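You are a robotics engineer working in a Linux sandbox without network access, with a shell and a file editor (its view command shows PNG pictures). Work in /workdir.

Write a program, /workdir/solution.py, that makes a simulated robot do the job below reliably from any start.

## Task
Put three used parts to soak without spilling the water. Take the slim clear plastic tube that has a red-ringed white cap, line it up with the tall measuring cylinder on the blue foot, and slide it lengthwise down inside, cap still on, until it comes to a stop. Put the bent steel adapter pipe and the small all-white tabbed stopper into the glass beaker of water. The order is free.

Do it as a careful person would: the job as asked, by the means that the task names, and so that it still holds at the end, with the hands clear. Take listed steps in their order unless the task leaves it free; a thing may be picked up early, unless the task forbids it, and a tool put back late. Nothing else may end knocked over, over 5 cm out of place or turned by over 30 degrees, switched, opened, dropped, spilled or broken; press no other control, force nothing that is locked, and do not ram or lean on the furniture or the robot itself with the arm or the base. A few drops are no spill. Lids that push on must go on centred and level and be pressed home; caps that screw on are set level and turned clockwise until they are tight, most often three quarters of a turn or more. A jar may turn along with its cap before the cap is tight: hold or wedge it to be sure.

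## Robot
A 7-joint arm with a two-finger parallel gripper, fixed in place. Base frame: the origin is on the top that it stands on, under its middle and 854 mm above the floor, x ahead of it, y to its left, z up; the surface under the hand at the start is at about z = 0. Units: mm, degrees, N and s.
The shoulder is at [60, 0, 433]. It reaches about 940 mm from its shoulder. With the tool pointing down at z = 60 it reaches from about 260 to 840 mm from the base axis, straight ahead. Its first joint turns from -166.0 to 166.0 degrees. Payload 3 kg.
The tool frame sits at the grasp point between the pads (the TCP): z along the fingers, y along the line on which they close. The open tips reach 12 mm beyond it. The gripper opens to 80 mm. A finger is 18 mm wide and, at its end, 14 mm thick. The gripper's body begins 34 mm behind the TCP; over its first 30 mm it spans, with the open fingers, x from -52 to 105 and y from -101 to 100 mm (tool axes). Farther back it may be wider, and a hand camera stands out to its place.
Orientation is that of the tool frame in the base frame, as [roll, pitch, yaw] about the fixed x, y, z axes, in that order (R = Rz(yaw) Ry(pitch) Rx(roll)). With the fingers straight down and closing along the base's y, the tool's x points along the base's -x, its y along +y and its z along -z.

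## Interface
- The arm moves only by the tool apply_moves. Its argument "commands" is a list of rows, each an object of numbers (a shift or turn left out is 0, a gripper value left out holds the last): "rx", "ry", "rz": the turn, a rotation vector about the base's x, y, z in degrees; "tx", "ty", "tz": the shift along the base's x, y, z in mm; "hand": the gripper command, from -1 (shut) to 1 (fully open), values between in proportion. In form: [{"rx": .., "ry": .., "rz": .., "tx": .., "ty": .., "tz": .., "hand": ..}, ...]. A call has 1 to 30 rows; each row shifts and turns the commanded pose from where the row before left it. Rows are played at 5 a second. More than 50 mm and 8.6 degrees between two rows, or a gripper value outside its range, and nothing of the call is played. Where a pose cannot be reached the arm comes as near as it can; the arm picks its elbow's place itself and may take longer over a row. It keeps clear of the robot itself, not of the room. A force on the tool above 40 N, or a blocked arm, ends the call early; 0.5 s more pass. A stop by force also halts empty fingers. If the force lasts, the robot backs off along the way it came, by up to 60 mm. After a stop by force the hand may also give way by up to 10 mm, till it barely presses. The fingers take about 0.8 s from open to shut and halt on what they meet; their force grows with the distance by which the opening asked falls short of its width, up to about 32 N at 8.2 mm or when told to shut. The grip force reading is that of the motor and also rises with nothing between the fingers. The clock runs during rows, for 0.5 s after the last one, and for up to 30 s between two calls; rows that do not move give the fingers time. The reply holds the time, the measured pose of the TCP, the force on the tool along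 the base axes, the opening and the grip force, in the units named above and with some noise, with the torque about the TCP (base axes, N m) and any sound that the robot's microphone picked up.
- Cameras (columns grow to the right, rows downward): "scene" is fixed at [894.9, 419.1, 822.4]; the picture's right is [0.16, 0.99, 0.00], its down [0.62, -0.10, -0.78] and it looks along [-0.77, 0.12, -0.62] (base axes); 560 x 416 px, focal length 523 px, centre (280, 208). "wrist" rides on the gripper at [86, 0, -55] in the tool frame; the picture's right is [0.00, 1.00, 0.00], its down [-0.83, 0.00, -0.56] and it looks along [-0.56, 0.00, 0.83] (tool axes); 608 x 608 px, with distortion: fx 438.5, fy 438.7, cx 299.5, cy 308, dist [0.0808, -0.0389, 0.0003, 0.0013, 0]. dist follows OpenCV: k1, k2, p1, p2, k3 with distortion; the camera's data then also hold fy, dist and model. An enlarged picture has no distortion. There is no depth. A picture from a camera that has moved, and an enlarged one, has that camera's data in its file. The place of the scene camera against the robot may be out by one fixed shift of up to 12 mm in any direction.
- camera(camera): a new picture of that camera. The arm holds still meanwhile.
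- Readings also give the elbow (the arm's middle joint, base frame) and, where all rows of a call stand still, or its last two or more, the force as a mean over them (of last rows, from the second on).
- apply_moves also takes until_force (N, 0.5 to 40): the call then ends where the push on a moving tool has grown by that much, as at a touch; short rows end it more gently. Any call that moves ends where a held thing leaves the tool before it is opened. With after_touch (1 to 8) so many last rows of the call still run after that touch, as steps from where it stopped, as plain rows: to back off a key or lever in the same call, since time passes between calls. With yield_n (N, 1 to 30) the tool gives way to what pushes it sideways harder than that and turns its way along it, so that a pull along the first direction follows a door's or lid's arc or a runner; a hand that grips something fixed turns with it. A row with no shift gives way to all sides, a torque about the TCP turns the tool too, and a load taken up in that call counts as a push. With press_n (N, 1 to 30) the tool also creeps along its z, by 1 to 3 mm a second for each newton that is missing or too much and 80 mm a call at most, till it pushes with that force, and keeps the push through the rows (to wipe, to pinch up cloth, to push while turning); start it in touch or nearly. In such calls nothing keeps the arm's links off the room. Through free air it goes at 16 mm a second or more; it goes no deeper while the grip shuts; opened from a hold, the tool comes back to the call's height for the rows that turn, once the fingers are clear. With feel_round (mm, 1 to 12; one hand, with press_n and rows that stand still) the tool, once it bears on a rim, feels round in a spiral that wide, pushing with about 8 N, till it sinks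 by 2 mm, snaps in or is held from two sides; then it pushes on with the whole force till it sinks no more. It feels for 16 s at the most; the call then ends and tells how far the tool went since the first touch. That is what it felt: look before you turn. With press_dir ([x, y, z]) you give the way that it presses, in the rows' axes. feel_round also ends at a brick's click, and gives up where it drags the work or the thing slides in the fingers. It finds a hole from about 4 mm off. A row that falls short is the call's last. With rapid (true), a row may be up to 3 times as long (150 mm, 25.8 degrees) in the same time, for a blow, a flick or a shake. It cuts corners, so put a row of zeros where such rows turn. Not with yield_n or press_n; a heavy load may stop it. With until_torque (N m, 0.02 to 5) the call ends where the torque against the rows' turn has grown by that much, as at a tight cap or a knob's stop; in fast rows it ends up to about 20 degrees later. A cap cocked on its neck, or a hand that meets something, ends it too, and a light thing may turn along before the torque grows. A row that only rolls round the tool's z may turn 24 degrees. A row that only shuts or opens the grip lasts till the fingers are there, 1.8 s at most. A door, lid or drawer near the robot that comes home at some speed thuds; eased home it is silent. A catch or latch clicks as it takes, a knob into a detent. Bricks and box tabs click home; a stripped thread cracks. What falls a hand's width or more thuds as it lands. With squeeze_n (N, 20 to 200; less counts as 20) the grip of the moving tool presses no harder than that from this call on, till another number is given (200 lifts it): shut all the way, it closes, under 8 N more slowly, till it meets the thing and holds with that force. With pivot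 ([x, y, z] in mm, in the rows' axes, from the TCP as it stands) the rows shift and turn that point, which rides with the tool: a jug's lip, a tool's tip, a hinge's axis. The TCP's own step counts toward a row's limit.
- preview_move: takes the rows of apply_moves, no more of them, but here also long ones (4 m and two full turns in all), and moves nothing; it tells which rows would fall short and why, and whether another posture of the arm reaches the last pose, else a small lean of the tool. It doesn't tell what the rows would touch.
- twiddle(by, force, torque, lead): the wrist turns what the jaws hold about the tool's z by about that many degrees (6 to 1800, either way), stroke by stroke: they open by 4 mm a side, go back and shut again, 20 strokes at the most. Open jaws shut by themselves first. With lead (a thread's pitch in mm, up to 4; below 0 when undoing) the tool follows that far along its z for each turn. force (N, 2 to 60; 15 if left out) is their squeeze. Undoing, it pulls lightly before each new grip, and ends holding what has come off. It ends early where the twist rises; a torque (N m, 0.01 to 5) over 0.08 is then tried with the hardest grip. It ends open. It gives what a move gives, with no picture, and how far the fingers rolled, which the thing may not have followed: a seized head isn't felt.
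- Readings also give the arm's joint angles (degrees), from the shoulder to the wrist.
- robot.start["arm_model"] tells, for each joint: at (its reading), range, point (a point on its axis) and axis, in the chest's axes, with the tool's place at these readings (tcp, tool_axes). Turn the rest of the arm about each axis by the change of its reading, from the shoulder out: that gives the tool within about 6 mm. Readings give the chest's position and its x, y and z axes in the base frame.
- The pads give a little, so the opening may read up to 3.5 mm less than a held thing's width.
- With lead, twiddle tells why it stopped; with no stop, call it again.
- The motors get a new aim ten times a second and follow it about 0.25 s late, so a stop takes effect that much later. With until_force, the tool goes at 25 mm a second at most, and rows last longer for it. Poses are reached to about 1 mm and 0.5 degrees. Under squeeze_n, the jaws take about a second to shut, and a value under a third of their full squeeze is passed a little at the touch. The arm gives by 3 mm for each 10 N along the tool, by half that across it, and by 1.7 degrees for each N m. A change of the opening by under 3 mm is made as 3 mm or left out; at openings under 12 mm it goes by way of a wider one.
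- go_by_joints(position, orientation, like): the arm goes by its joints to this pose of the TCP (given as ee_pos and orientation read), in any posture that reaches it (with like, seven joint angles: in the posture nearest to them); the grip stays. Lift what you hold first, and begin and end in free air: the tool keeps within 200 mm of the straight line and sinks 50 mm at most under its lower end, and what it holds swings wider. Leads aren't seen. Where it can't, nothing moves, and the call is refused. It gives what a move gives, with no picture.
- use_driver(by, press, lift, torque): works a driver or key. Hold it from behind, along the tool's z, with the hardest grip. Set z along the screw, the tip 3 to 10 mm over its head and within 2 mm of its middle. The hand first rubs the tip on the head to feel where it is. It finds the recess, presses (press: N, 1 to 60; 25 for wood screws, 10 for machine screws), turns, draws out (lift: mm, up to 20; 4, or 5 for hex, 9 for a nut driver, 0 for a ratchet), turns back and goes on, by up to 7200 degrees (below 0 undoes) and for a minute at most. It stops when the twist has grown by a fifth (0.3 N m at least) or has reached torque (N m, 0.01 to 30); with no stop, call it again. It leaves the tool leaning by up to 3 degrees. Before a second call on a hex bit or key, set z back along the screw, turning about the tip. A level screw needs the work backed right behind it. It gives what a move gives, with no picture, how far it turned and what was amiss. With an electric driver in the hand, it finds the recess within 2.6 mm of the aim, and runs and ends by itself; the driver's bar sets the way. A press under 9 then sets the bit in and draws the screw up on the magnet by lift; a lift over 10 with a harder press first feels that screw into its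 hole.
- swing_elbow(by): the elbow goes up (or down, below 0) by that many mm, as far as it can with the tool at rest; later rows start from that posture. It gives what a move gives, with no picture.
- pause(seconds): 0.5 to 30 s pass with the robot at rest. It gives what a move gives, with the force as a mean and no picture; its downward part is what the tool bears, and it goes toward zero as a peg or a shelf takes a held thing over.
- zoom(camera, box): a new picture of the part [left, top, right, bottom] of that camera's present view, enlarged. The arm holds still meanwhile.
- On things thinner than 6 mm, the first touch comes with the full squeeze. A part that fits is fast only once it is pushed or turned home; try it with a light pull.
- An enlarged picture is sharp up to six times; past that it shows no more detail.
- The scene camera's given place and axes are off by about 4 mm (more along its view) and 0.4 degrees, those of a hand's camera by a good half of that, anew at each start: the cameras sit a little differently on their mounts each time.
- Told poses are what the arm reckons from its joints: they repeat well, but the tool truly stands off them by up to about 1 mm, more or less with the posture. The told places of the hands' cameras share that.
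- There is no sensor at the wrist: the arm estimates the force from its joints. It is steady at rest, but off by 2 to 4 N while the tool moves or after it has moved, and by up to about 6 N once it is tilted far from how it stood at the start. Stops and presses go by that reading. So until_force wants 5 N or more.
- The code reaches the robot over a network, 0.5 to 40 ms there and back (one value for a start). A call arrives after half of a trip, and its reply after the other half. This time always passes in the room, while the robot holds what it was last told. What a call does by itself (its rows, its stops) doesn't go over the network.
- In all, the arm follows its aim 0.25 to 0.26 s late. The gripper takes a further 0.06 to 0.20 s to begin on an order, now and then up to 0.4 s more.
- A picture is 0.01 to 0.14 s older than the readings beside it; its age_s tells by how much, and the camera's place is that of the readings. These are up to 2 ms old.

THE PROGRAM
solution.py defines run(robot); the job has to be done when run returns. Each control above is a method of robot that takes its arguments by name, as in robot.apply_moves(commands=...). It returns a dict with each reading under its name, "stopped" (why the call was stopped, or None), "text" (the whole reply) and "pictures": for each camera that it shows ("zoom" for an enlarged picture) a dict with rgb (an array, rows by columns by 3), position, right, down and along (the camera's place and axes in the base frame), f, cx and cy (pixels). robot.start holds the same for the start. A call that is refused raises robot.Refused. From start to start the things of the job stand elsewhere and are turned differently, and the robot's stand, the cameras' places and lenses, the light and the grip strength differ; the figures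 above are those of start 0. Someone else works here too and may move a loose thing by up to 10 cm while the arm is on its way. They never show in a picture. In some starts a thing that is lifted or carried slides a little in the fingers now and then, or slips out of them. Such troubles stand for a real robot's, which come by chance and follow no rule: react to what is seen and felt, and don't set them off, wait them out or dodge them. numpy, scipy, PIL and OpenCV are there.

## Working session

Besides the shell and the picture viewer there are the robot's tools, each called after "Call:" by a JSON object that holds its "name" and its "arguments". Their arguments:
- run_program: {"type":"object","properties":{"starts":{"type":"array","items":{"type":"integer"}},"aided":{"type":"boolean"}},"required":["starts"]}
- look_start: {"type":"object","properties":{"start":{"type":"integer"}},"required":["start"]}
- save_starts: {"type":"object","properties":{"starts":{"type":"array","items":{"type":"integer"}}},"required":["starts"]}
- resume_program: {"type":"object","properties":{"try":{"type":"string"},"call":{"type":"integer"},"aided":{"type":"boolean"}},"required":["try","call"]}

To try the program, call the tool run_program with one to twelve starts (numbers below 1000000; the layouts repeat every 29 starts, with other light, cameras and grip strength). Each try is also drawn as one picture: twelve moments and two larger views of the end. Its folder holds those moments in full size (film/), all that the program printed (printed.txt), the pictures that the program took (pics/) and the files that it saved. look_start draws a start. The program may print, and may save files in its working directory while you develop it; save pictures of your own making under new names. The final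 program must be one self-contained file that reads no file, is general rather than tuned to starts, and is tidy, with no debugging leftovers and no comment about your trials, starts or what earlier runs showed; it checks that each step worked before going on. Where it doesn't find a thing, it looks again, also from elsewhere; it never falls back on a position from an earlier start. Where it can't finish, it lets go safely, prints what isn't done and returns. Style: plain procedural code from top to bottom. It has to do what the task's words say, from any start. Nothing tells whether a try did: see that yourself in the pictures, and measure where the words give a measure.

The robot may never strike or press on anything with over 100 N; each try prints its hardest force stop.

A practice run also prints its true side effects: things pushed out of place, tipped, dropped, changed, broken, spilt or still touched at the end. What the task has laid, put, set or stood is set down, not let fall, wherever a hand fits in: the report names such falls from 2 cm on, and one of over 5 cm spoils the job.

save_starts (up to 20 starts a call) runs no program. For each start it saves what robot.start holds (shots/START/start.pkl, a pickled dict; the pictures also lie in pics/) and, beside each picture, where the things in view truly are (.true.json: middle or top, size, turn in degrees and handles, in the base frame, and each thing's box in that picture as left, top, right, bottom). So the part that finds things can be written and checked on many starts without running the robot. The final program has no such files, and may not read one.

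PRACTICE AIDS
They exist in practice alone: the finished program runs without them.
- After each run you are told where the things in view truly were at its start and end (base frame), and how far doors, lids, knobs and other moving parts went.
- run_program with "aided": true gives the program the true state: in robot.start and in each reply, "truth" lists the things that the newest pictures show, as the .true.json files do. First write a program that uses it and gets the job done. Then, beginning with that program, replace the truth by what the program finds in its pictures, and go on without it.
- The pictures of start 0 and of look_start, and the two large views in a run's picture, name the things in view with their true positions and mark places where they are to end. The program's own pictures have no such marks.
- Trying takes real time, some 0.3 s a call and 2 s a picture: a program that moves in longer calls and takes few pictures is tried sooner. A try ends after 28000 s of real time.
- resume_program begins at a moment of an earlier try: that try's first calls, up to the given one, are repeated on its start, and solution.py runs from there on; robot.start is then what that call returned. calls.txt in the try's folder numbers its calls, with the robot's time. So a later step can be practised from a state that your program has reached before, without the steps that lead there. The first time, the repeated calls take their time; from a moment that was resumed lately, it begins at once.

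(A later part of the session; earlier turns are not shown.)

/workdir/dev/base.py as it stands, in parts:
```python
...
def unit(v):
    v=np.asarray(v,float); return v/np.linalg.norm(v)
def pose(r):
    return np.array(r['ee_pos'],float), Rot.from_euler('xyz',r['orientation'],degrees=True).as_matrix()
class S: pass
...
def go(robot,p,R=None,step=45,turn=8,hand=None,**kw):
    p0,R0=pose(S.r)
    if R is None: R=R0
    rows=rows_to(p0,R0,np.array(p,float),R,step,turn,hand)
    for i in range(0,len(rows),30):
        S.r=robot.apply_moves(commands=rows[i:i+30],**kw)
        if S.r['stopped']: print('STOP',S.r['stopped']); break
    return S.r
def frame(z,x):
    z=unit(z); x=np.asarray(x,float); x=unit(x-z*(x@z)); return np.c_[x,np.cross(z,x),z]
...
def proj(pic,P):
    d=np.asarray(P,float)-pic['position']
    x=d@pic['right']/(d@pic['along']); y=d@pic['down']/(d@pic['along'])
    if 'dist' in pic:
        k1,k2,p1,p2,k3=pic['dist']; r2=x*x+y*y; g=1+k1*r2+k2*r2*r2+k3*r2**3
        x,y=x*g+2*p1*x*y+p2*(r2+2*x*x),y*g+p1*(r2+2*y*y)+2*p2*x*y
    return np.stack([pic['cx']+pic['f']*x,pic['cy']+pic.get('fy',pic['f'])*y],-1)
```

```bash
cd /workdir; ls runs/004_start4 runs/004_start4/pics; cat runs/004_start4/calls.txt | cut -c1-150 | head -8; head -c 1500 runs/004_start4/printed.txt; cat > dev/mont.py <<'E'
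import sys,cv2,numpy as np
out=sys.argv[1]; cols=int(sys.argv[2]); size=int(sys.argv[3]); fs=sys.argv[4:]
ims=[]
for f in fs:
    im=cv2.imread(f); s=size/max(im.shape[:2]); im=cv2.resize(im,None,fx=s,fy=s,interpolation=cv2.INTER_AREA if s<1 else cv2.INTER_CUBIC)
    c=np.zeros((size,size,3),np.uint8); c[:im.shape[0],:im.shape[1]]=im[:size,:size]
    cv2.putText(c,'/'.join(f.split('/')[-3::2])[:40],(3,12),0,.4,(0,255,255),1); ims.append(c)
while len(ims)%cols: ims.append(np.zeros_like(ims[0]))
cv2.imwrite(out,np.vstack([np.hstack(ims[i:i+cols]) for i in range(0,len(ims),cols)]))
E
python3 dev/mont.py pics/a.png 3 560 $(ls runs/004_start4/pics/*zoom*.png | head -5) ; python3 dev/mont.py pics/b.png 3 608 $(ls runs/004_start4/pics/*zoom*.png | tail -5) $(ls runs/004_start4/pics/*wrist*.png | tail -1)
```

```text
runs/004_start4:
calls.txt
film
film.png
pics
printed.txt
solution.py

runs/004_start4/pics:
000_scene.json
000_scene.png
000_wrist.json
000_wrist.png
001_zoom.json
001_zoom.png
002_zoom.json
002_zoom.png
003_zoom.json
003_zoom.png
004_zoom.json
004_zoom.png
005_zoom.json
005_zoom.png
007_wrist.json
007_wrist.png
008_zoom.json
008_zoom.png
010_wrist.json
010_wrist.png
011_zoom.json
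011_zoom.png
014_wrist.json
014_wrist.png
015_zoom.json
015_zoom.png
017_wrist.json
017_wrist.png
018_zoom.json
018_zoom.png
020_wrist.json
020_wrist.png
021_zoom.json
021_zoom.png
022_scene.json
022_scene.png
1 0.0 s zoom
2 0.1 s zoom
3 0.1 s zoom
4 0.1 s zoom
5 0.1 s zoom
6 2.3 s apply_moves
7 2.3 s camera
8 2.3 s zoom
[{'name': 'plastic reservoir tube', 'centre': [560.0, 92.0, 9.0], 'size': [29.0, 21.0, 104.0], 'yaw': 180.0, 'tilt': 90, 'foot_top_z': [-5.0, 23.0]}, {'name': 'measuring cylinder', 'centre': [663.0, 220.0, 121.0], 'size': [66.0, 57.0, 250.0], 'yaw': 67.0, 'tilt': 0, 'foot_top_z': [-4.0, 246.0]}, {'name': 'white tabbed stopper', 'centre': [368.0, 341.0, 6.0], 'size': [20.0, 20.0, 20.0], 'yaw': 21.0, 'tilt': 0, 'foot_top_z': [-4.0, 16.0]}, {'name': 'lab beaker', 'centre': [263.0, 400.0, 44.0], 'size': [75.0, 71.0, 95.0], 'yaw': 32.0, 'tilt': 0, 'foot_top_z': [-4.0, 91.0]}, {'name': 'bent steel adapter', 'centre': [252.0, 205.0, 5.0], 'size': [48.0, 21.0, 89.0], 'yaw': 180.0, 'tilt': 92, 'foot_top_z': [-11.0, 20.0]}]
5.76 times; it has an f, cx and cy of its own {'position': array([ 860.4, -177.5,  862.8]), 'right': array([0.6513, 0.7589, 0.    ]), 'down': array([ 0.5498, -0.4718, -0.6893]), 'along': array([-0.5231,  0.4489, -0.7245]), 'f': 2806.3, 'cx': 252.3, 'cy': -719.1, 'age_s': 0.05, 'rgb': (416, 560, 3)}
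7.95 times; it has an f, cx and cy of its own {'position': array([ 860.4, -177.5,  862.8]), 'right': array([0.6513, 0.7589, 0.    ]), 'down': array([ 0.5498, -0.4718, -0.6893]), 'along': array([-0.5231,  0.4489, -0.7245]), 'f': 3874.0, 'cx': 649.1, 'cy': -58.1, 'age_s': 0.046, 'rgb': (416, 560, 3)}
10.40 times; it has an f, cx and cy of its own {'position': array([ 860.4, -177.5,  862.8]), 'right': array([0.6513, 0.7589, 0.    ]), 'down': array([ 0.5498, -0.4718, -0.6893]
```

View /workdir/pics/a.png

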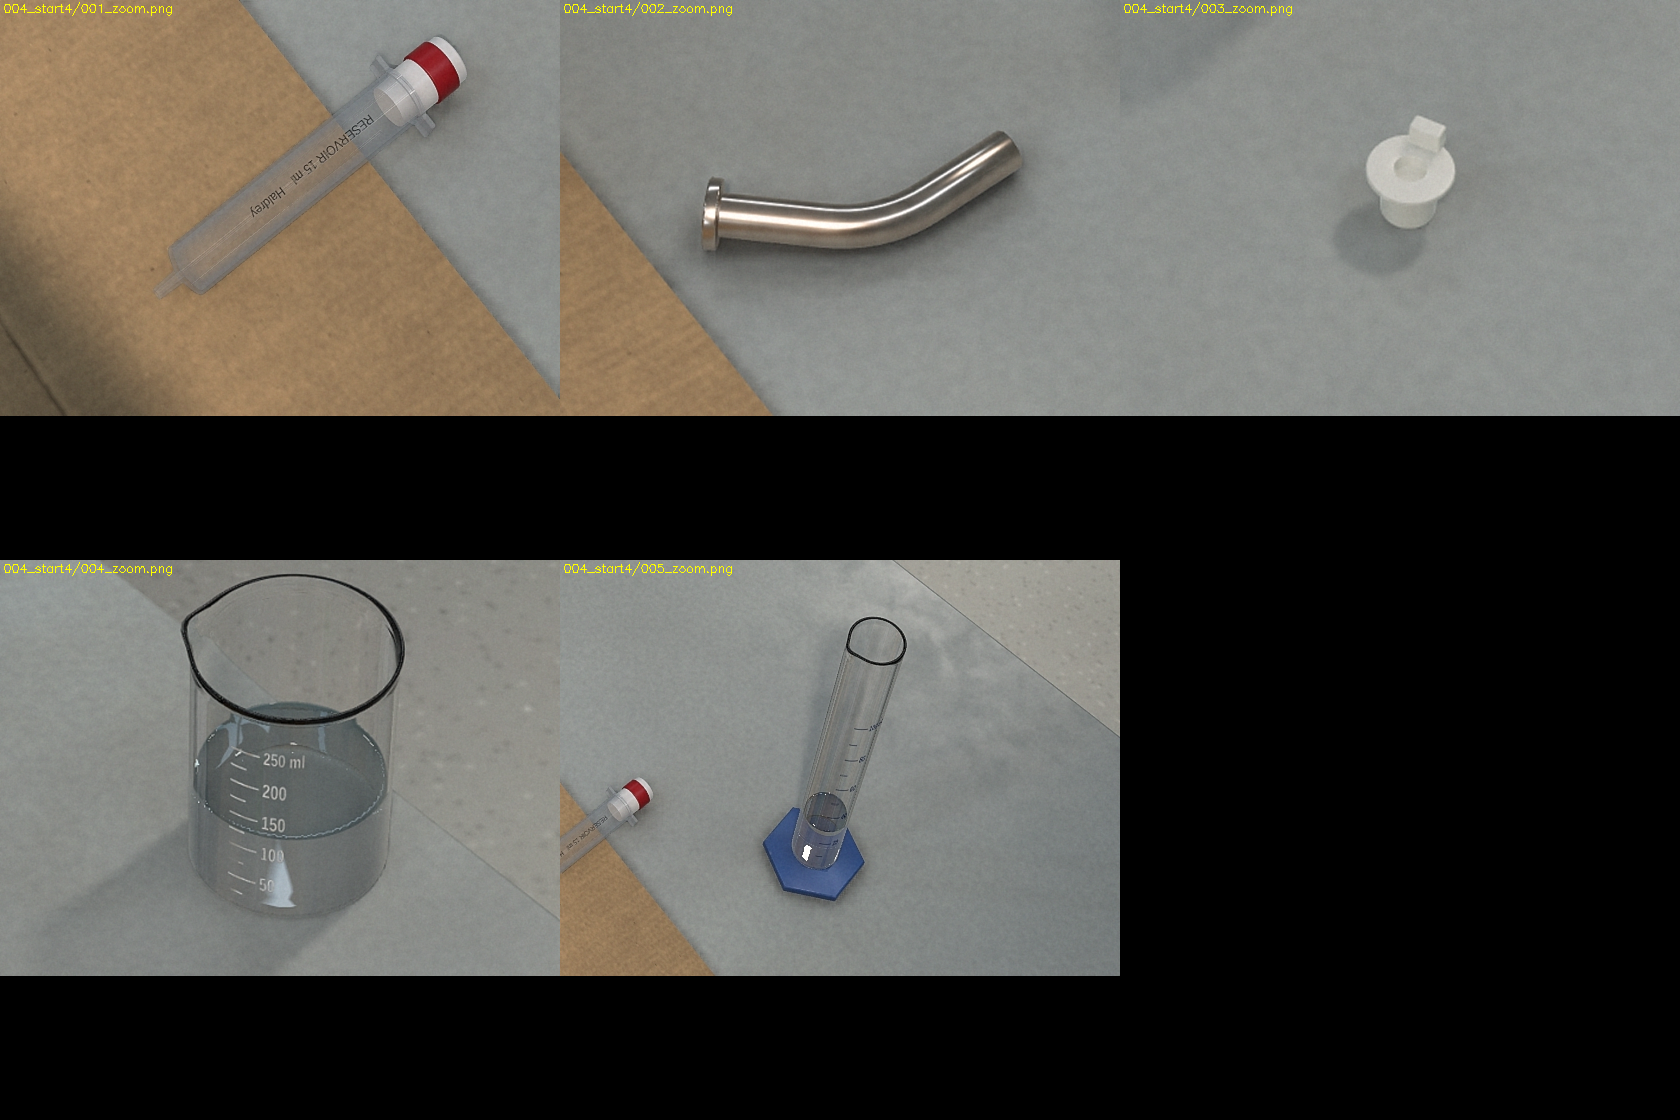

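View /workdir/pics/b.png

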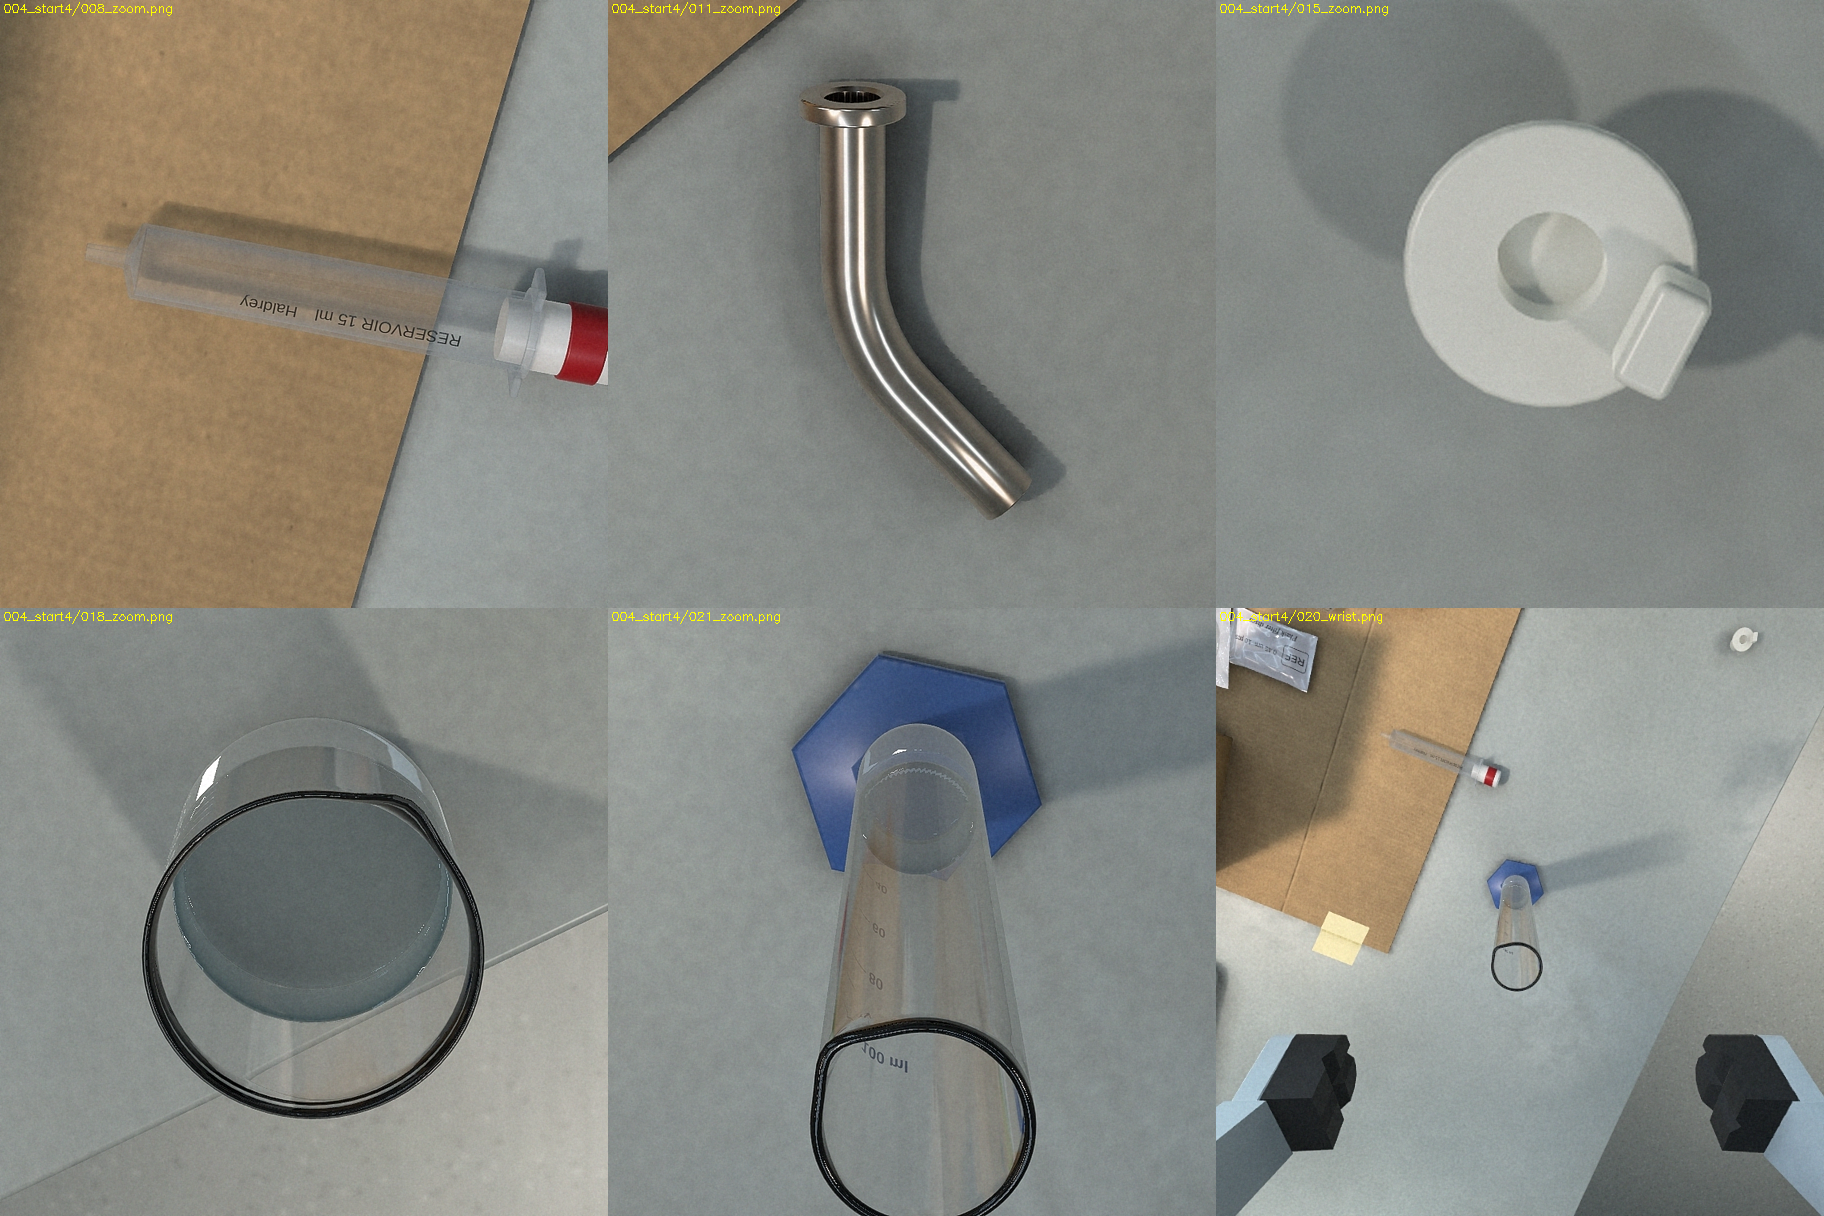

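View /workdir/runs/004_start4/film.png

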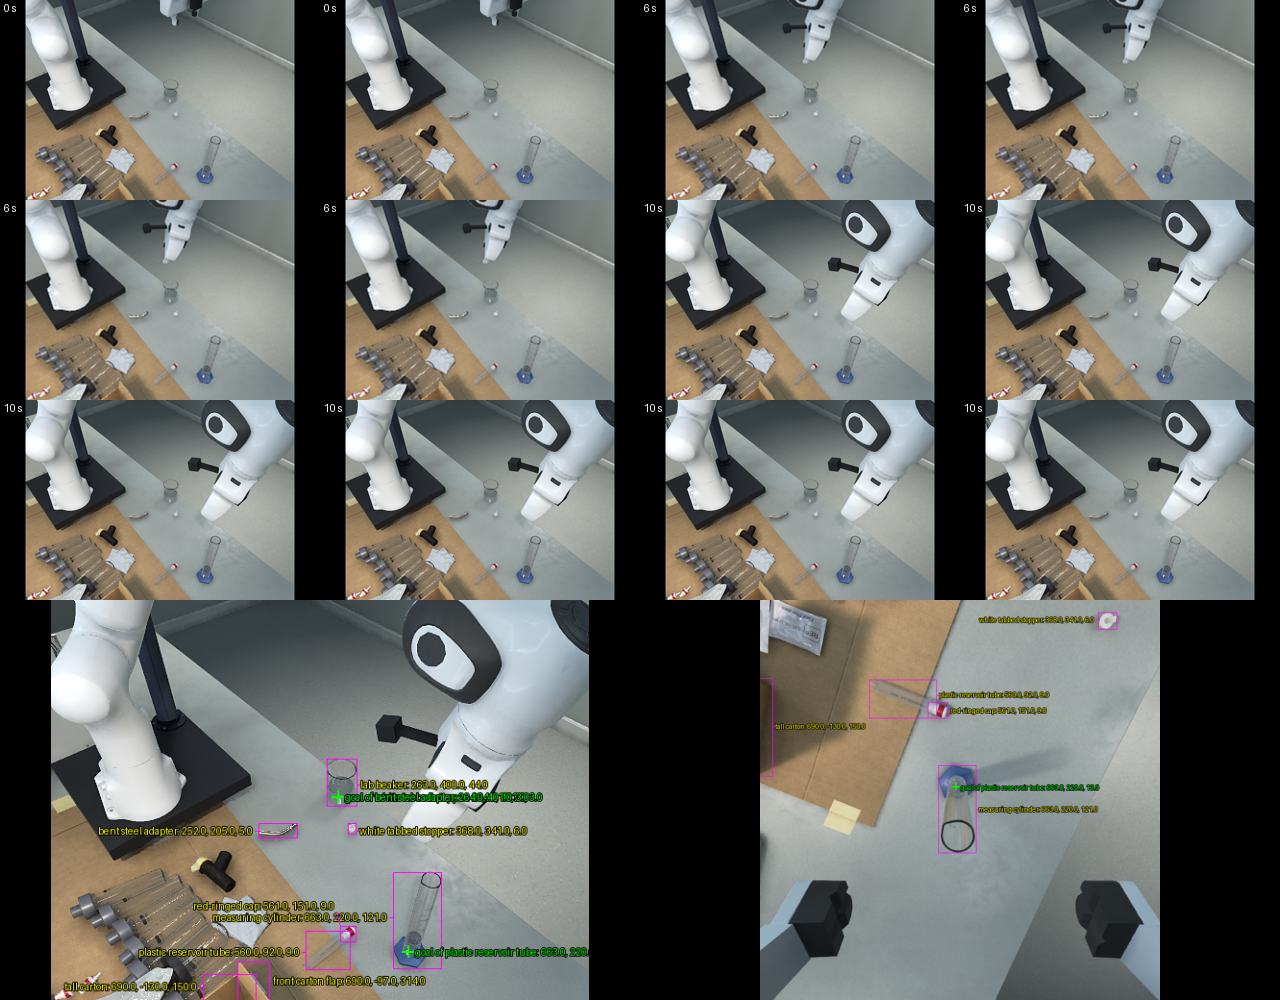

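```bash
cd /workdir; cat > dev/ut.py <<'E'
import sys; sys.path.insert(0,'/workdir/dev')
from base import *
def load(f):
    p=json.load(open(f.replace('.png','.json')))
    for k in('position','right','down','along'): p[k]=np.array(p[k])
    p['rgb']=cv2.imread(f)[:,:,::-1].copy(); return p
def ortho(pic,c,half,res,grid=10,ax=((1,0,0),(0,-1,0))):
    g=np.arange(-half,half,res); U,V=np.meshgrid(g,g)
    P=np.array(c)+U[...,None]*np.array(ax[0])+V[...,None]*np.array(ax[1])
    u=proj(pic,P).astype(np.float32)
    im=cv2.remap(pic['rgb'],u[...,0],u[...,1],cv2.INTER_CUBIC)
    if grid:
        o=im.copy()
        for k in np.arange(-(half//grid)*grid,half,grid):
            i=int(round((k+half)/res)); cv2.line(o,(i,0),(i,len(g)),(0,255,0) if k else (255,0,0),1); cv2.line(o,(0,i),(len(g),i),(0,255,0) if k else (255,0,0),1)
        im=cv2.addWeighted(im,.7,o,.3,0)
    return im
E
python3 - <<'E'
import sys; sys.path.insert(0,'/workdir/dev')
from ut import *
d='runs/004_start4/pics/'
a=ortho(load(d+'001_zoom.png'),(560,102,9),75,.2)
b=ortho(load(d+'011_zoom.png'),(252,205,4),60,.16)
c=ortho(load(d+'021_zoom.png'),(663,220,245),30,.08,5)
e=ortho(load(d+'018_zoom.png'),(263,400,90),45,.12,5)
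f=ortho(load(d+'008_zoom.png'),(560,102,9),75,.2)
g=ortho(load(d+'003_zoom.png'),(368,341,6),15,.04,2,ax=((0.6513,0.7589,0),(0,0,-1)))
cv2.imwrite('pics/a.png',np.vstack([np.hstack([x[:750,:750] for x in(a,f,b)]),np.hstack([x[:750,:750] for x in(c,e,g)])])[:,:,::-1])
E
```

```text
(no output)
```

View /workdir/pics/a.png

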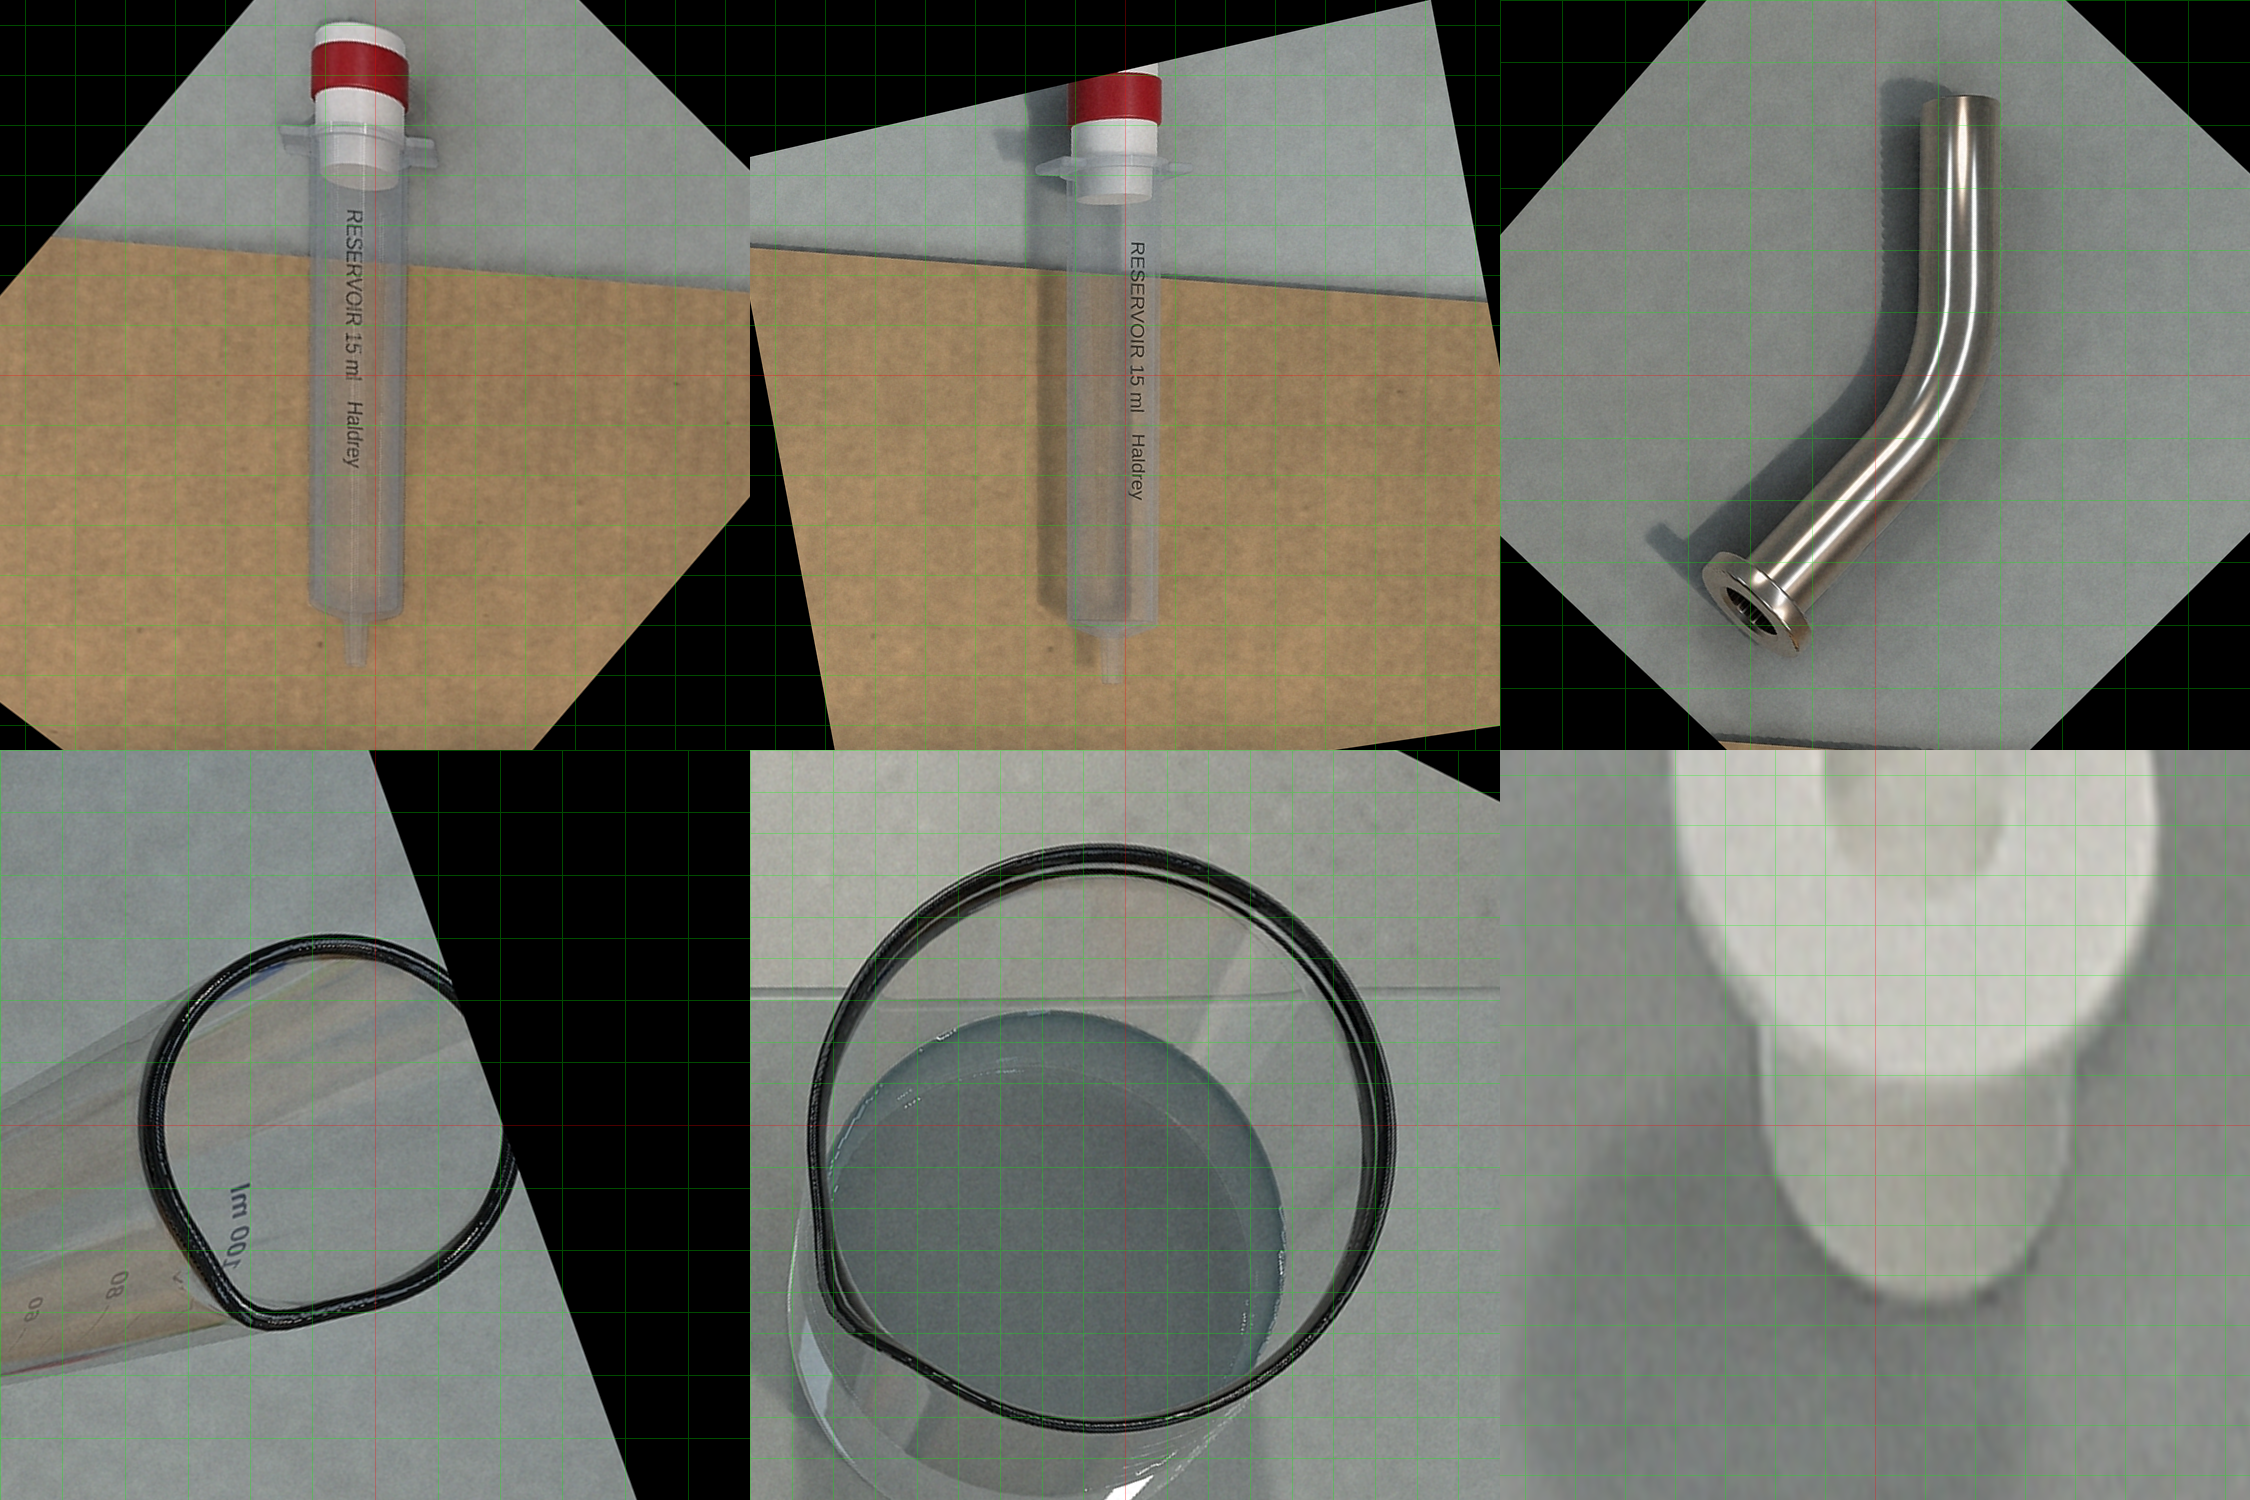

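```bash
cd /workdir; cat > dev/ex2.py <<'E'
def run(robot):
    S.r=robot.start
    sc=robot.start['pictures']['scene']
    def zoom(cam,pic,P,mm):
        u=proj(pic,P); h=max(20,mm*pic['f']/np.linalg.norm(np.array(P)-pic['position']))
        r=robot.zoom(camera=cam,box=[float(u[0]-h),float(u[1]-h),float(u[0]+h),float(u[1]+h)])
    P=sc['position']+sc['along']*720+sc['down']*40
    for k,(x,hand) in enumerate(((-sc['along'],1),(-sc['along'],-.5),(sc['right'],-.5))):
        R=frame(sc['down'],x)
        r=robot.go_by_joints(position=list(map(float,P)),orientation=list(map(float,Rot.from_matrix(R).as_euler('xyz',degrees=True))))
        S.r=r=robot.apply_moves(commands=[{'hand':hand}]*3)
        print(r['text']); pickle.dump(pose(r),open(f'pose{k}.pkl','wb'))
        p,R=pose(r)
        zoom('scene',sc,p-R[:,2]*20,50)
        zoom('scene',sc,p-R[:,2]*110,170)
    robot.camera(camera='wrist')
    robot.zoom(camera='wrist',box=[150,380,450,608])
    S.r=r=robot.apply_moves(commands=[{'hand':1}]*3)
    robot.zoom(camera='wrist',box=[0,400,200,600])
E
cat dev/base.py dev/ex2.py > solution.py
```

```text
(no output)
```

Call:
{"name": "run_program", "arguments": {"starts": [4], "aided": true}}

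```text
start 4: the program ran to its end; ended at 13 s after 16 calls; force stops 0; side effects: none; picture: runs/005_start4/film.png
truly, at the start (base frame, mm): plastic reservoir tube middle [560.0, 92.0, 9.0], turned 180.0 degrees; measuring cylinder middle [663.0, 220.0, 121.0], turned 67.0 degrees; white tabbed stopper middle [368.0, 341.0, 6.0], turned 21.0 degrees; lab beaker middle [263.0, 400.0, 44.0], turned 32.0 degrees; bent steel adapter middle [252.0, 205.0, 5.0], turned 180.0 degrees
truly, at the end (base frame, mm): plastic reservoir tube middle [560.0, 92.0, 9.0], turned 180.0 degrees; measuring cylinder middle [663.0, 220.0, 121.0], turned 67.0 degrees; white tabbed stopper middle [368.0, 341.0, 6.0], turned 21.0 degrees; lab beaker middle [263.0, 400.0, 44.0], turned 32.0 degrees; bent steel adapter middle [252.0, 205.0, 5.0], turned 180.0 degrees; front carton flap middle [690.0, -97.0, 314.0], turned to 104.0 degrees (shut 0.0, open 180.0); red-ringed cap middle [561.0, 151.0, 9.0], turned 180.0 degrees; back carton flap middle [690.0, -164.0, 314.0], turned to 104.0 degrees (shut 0.0, open 180.0); small zip bag middle [399.0, 9.0, 6.0]; tall carton middle [690.0, -130.0, 150.0], turned 180.0 degrees; wide glass flask middle [412.0, -89.0, 31.0], turned -172.0 degrees; narrow glass flask middle [468.0, -100.0, 21.0], turned -175.0 degrees; paper sachet middle [524.0, -77.0, 4.0], turned -90.0 degrees; long-port rubber valve middle [274.0, 37.0, 15.0], turned 100.0 degrees; black flask cap middle [424.0, -161.0, 36.0], turned -172.0 degrees; narrow glass flask middle [364.0, -122.0, 21.0], turned -168.0 degrees
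truly, parts that move: front carton flap turns from 0 (shut) to 180 (open) degrees: 104 at the start, 104 to 104 on the way, 104 at the end; back carton flap turns from 0 (shut) to 180 (open) degrees: 104 at the start, 104 to 104 on the way, 104 at the end
t: 4.5
ee_pos: [505.7, 126.9, 313.4]
orientation: [-179.8, -46.3, -40.9]
ft_force: [0.0, 0.3, 1.4]
mean force: [0.02, 0.24, 1.5]
ft_torque: [-0.02, 0.3, -0.06]
width: 80.0
gripper_force: 0.1
joint angles: [28.5, -5.2, -3.4, 148.8, -75.7, 43.1, -52.4]
elbow: [108.9, 21.1, 755.1]
joints allow a turn about the tool's z of: [170.0, -150.0]
chest position: [-0.1, -0.1, 433.1]
chest axes: [[1.0, 0.0, 0.0], [0.0, 1.0, 0.0], [0.0, 0.0, 1.0]]
t: 7.0
ee_pos: [505.7, 126.9, 313.3]
orientation: [-179.8, -46.3, -40.9]
ft_force: [0.1, 0.0, 1.4]
mean force: [0.04, 0.23, 1.49]
ft_torque: [0.0, 0.3, -0.05]
width: 19.8
gripper_force: 0.2
joint angles: [28.5, -5.2, -3.4, 148.8, -75.7, 43.1, -52.4]
elbow: [108.9, 21.1, 755.1]
joints allow a turn about the tool's z of: [170.0, -150.0]
chest position: [-0.1, -0.1, 433.1]
chest axes: [[1.0, 0.0, 0.0], [0.0, 1.0, 0.0], [0.0, 0.0, 1.0]]
t: 11.0
ee_pos: [505.5, 126.9, 313.7]
orientation: [133.6, -0.2, 49.3]
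ft_force: [-0.2, -1.1, 0.9]
mean force: [-0.26, -1.26, 0.88]
ft_torque: [0.14, 0.32, -0.01]
width: 19.8
gripper_force: 0.1
joint angles: [28.7, -5.3, -3.6, 148.9, -75.9, 43.2, -142.2]
elbow: [108.9, 21.1, 755.1]
joints allow a turn about the tool's z of: [260.0, -60.0]
chest position: [-0.1, -0.1, 433.1]
chest axes: [[1.0, 0.0, 0.0], [0.0, 1.0, 0.0], [0.0, 0.0, 1.0]]
```

```bash
cd /workdir; ls runs/005_start4 runs/005_start4/pics | tr '\n' ' '; ls; python3 - <<'E'
import sys,glob; sys.path.insert(0,'/workdir/dev')
from ut import *
d='runs/005_start4/'
z=sorted(glob.glob(d+'pics/*zoom.png'))
f=glob.glob(d+'**/pose1.pkl',recursive=True)+glob.glob('pose1.pkl'); print(f)
dd=f[0][:-9]
ims=[]
for k in (1,2):
    p,R=pickle.load(open(dd+f'pose{k}.pkl','rb'))
    ax=(R[:,1] if k==1 else R[:,0],R[:,2])
    ims.append(np.hstack([ortho(load(z[2*k]),p-R[:,2]*20,50,100/700,10,ax)[:700,:700],ortho(load(z[2*k+1]),p-R[:,2]*100,175,.5,25,ax)[:700,:700],cv2.resize(load(z[5+k])['rgb'],(700,700))]))
cv2.imwrite('pics/a.png',np.vstack(ims)[:,:,::-1])
E
```

```text
runs/005_start4: calls.txt film film.png pics pose0.pkl pose1.pkl pose2.pkl printed.txt solution.py  runs/005_start4/pics: 000_scene.json 000_scene.png 000_wrist.json 000_wrist.png 003_zoom.json 003_zoom.png 004_zoom.json 004_zoom.png 008_zoom.json 008_zoom.png 009_zoom.json 009_zoom.png 013_zoom.json 013_zoom.png 014_zoom.json 014_zoom.png 015_wrist.json 015_wrist.png 016_zoom.json 016_zoom.png 018_zoom.json 018_zoom.png dev
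pics
runs
shots
solution.py
start0
tab.py
['runs/005_start4/pose1.pkl']
```

View /workdir/pics/a.png

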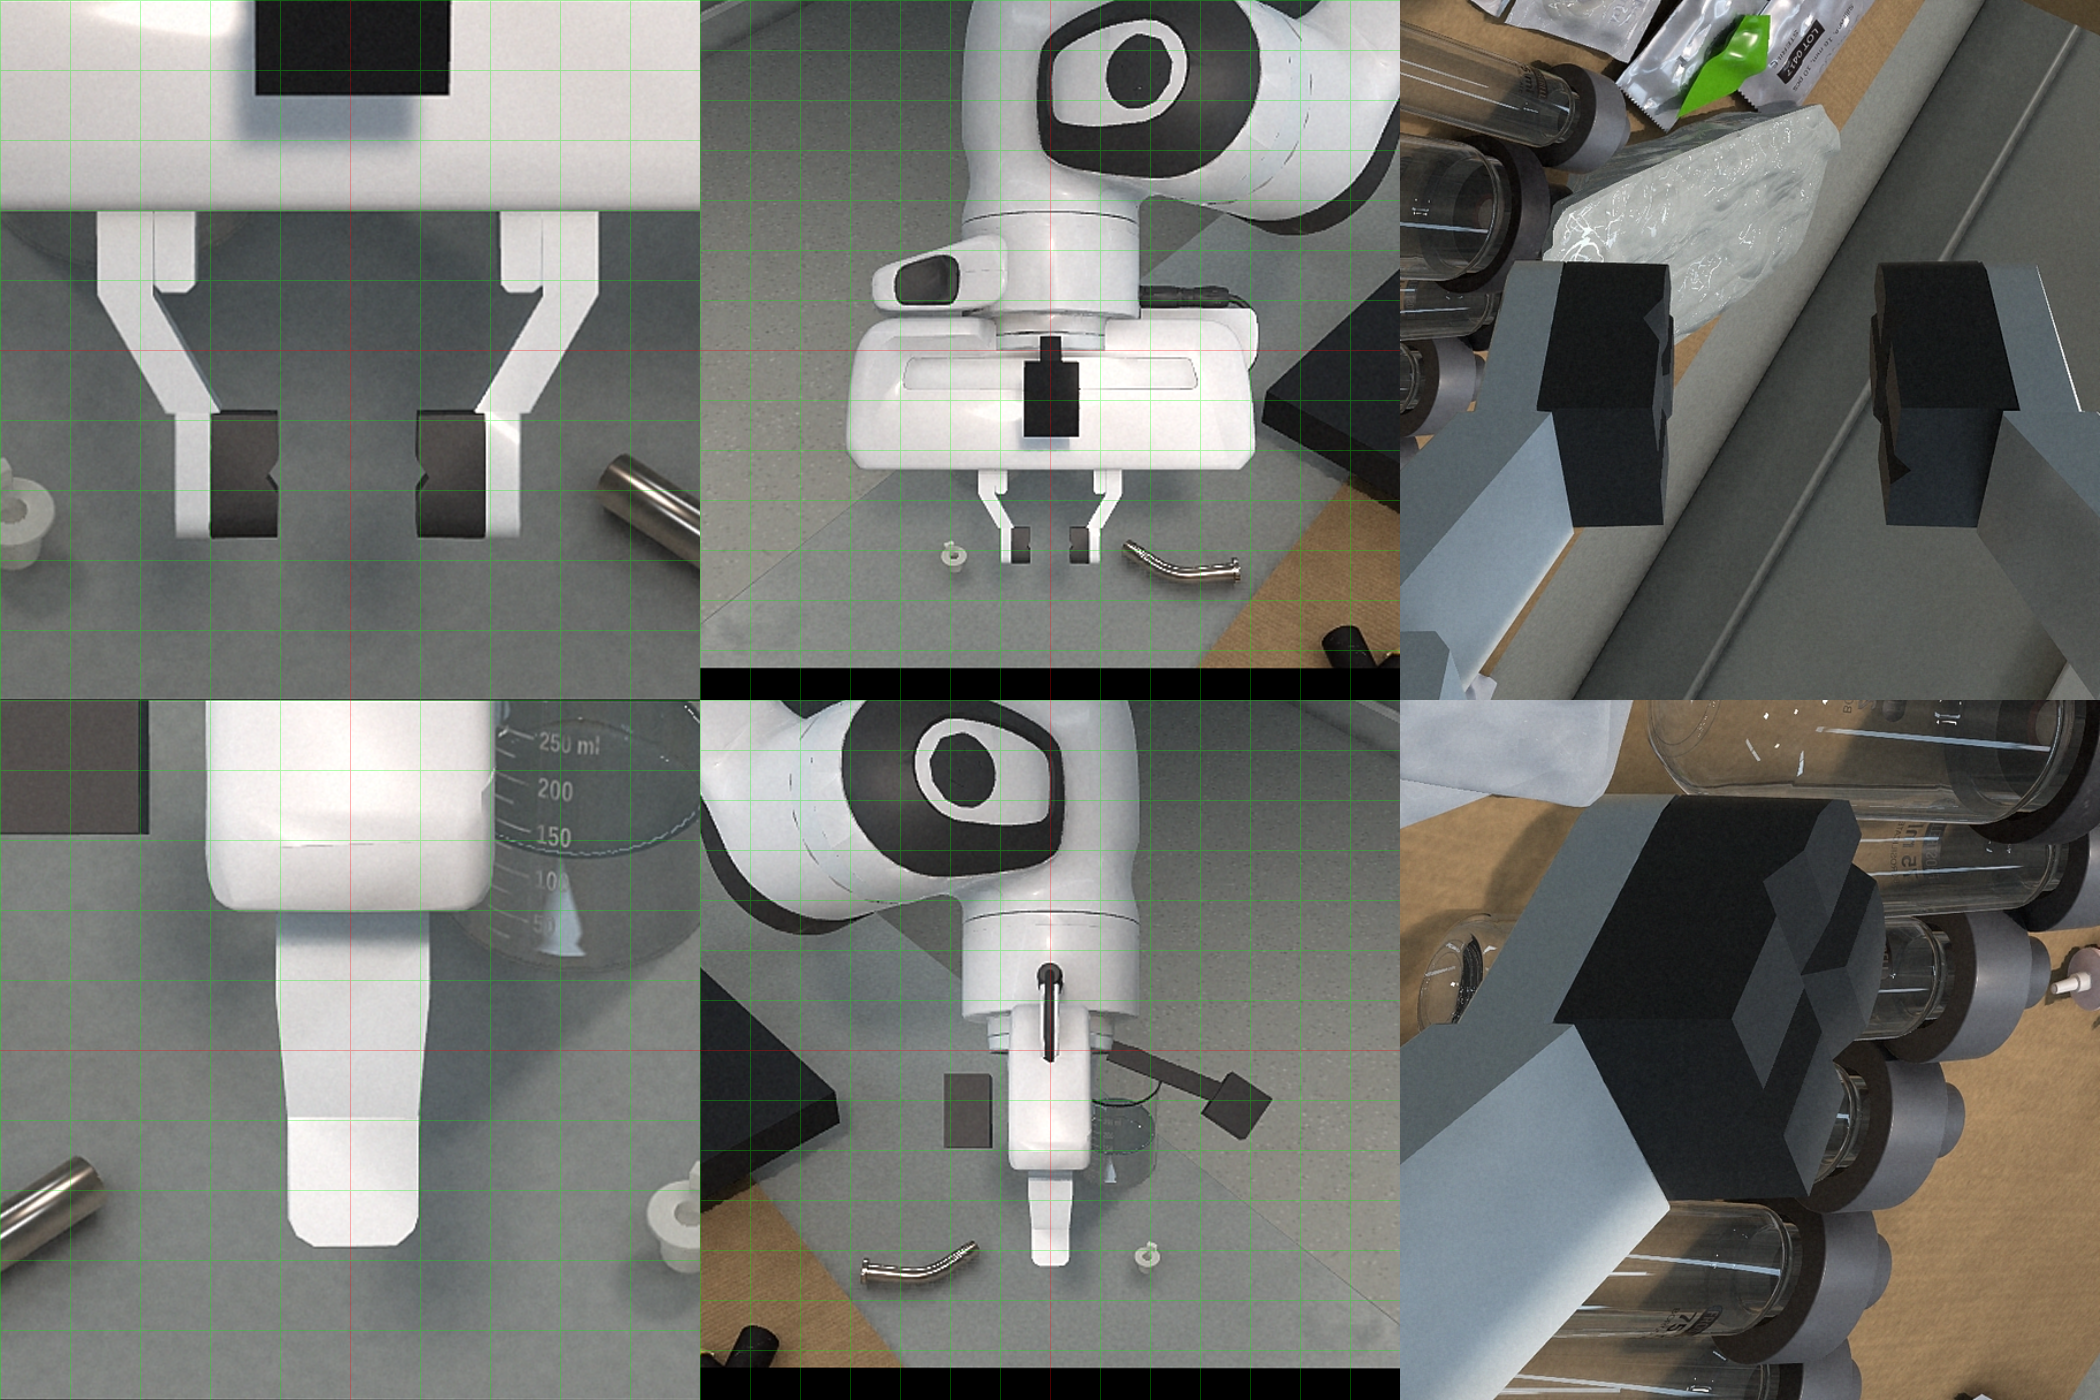

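```bash
cd /workdir; cat >> dev/base.py <<'E'
def gj(robot,p,R,like=None):
    kw={} if like is None else {'like':list(map(float,like))}
    S.r=robot.go_by_joints(position=list(map(float,p)),orientation=list(map(float,Rot.from_matrix(R).as_euler('xyz',degrees=True))),**kw)
    return S.r
def grip(robot,w,**kw):
    S.r=robot.apply_moves(commands=[{'hand':max(-1,w/40-1)}]*2,**kw); return S.r
def say(tag):
    r=S.r; print(tag,'t',r['t'],r['ee_pos'],r['orientation'],'F',r['ft_force'],'w',r['width'],r['gripper_force'],r['joint angles'],r['stopped'],[l for l in r['text'].split('\n') if l.split(':')[0] not in r])
def tr(r,*names):
    for t in r.get('truth',[]):
        if any(n in t['name'] for n in names): print('   truth',t['name'],t['centre'],t.get('yaw'),t.get('tilt'),t.get('foot_top_z'))
def zoom(robot,cam,pic,P,mm):
    u=proj(pic,P); h=max(20,mm*pic['f']/np.linalg.norm(np.array(P)-pic['position']))
    try: return robot.zoom(camera=cam,box=[float(u[0]-h),float(u[1]-h),float(u[0]+h),float(u[1]+h)])
    except robot.Refused as e: print('refused',e); return {}
Z=np.array([0,0,1.])
def rot(axis,deg): return Rot.from_rotvec(unit(axis)*np.radians(deg)).as_matrix()
E
cat > dev/ex3.py <<'E'
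def run(robot):
    S.r=robot.start
    sc=robot.start['pictures']['scene']
    T={t['name'].split()[-1]:np.array(t['centre']) for t in robot.start['truth']}
    # tube
    a=np.radians(45); u=np.array([0,1.,0])
    R=frame(-Z*np.cos(a)-u*np.sin(a),u)
    g=T['tube']+u*69; g[2]=12.5
    gj(robot,g+Z*380,R); say('above'); grip(robot,45)
    go(robot,g+Z*60); go(robot,g,R,step=15); say('at'); robot.camera(camera='wrist')
    grip(robot,0); say('shut')
    go(robot,g+Z*400,R); say('lifted'); tr(robot.camera(camera='wrist'),'tube','ringed')
    c=T['cylinder'].copy(); c[2]=246; h=unit([c[0]-60,c[1],0])
    R2=frame(-Z*np.sin(a)+h*np.cos(a),Z)
    off=R.T@(np.array([g[0],g[1],9])-g)
    top=c-R2@off+Z*(121+15)
    gj(robot,top+Z*60,R2); go(robot,top,R2); say('over'); r=robot.camera(camera='wrist'); tr(r,'tube','ringed')
    zoom(robot,'wrist',r['pictures']['wrist'],c,35); tr(zoom(robot,'scene',sc,c+Z*60,100),'tube','ringed')
    go(robot,top-Z*105,R2,step=10); say('in')
    go(robot,top-Z*135,R2,step=2,until_force=6); say('stop')
    tr(zoom(robot,'scene',sc,c,60),'tube','ringed','cyl')
    grip(robot,35); p,_=pose(S.r); go(robot,p+Z*100-h*50); say('left')
    tr(zoom(robot,'scene',sc,c,60),'tube','ringed','cyl')
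    # stopper
    s=T['stopper'].copy(); s[2]=13; R=frame(-Z,[-1,0,0])
    gj(robot,s+Z*400,R); go(robot,s+Z*40,R); go(robot,s,R,step=10); grip(robot,0); say('stopper')
    go(robot,s+Z*120,R); tr(robot.camera(camera='wrist'),'stopper')
    b=T['beaker'].copy(); b[2]=133; go(robot,b,R); b[2]=88; go(robot,b,R,step=10); say('in beaker')
    grip(robot,25); say('open'); go(robot,b+Z*100,R); tr(zoom(robot,'scene',sc,T['beaker'],70),'stopper','beaker')
    # adapter
    g=T['adapter']+np.array([15,36,0]); g[2]=12
    a=np.radians(45); R=frame(-Z*np.cos(a)-u*np.sin(a),u)
    R=frame(-Z,u); g[2]=9.5
    go(robot,b+Z*300); gj(robot,g+Z*380,R); grip(robot,35); go(robot,g+Z*40,R); go(robot,g,R,step=10); grip(robot,0); say('adapter')
    go(robot,g+Z*350,R); tr(robot.camera(camera='wrist'),'adapter')
    b=T['beaker'].copy(); b[2]=91; h=unit([-1,0,0])
    R2=frame(h,Z); print(robot.preview_move(commands=[{'tz':10}]))
    side=R2@R.T@np.array([1,0,0])
    gj(robot,b+Z*300+side*15,R2); go(robot,b+Z*120+side*15,R2); tr(robot.camera(camera='wrist'),'adapter'); say('over')
    go(robot,b+Z*25+side*15,R2,step=10); say('in'); tr(zoom(robot,'scene',sc,b,90),'adapter')
    grip(robot,30); go(robot,b+Z*150,R2); say('done'); tr(zoom(robot,'scene',sc,b-Z*30,70),'adapter','stopper','beaker')
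E
cat dev/base.py dev/ex3.py > solution.py
```

```text
(no output)
```

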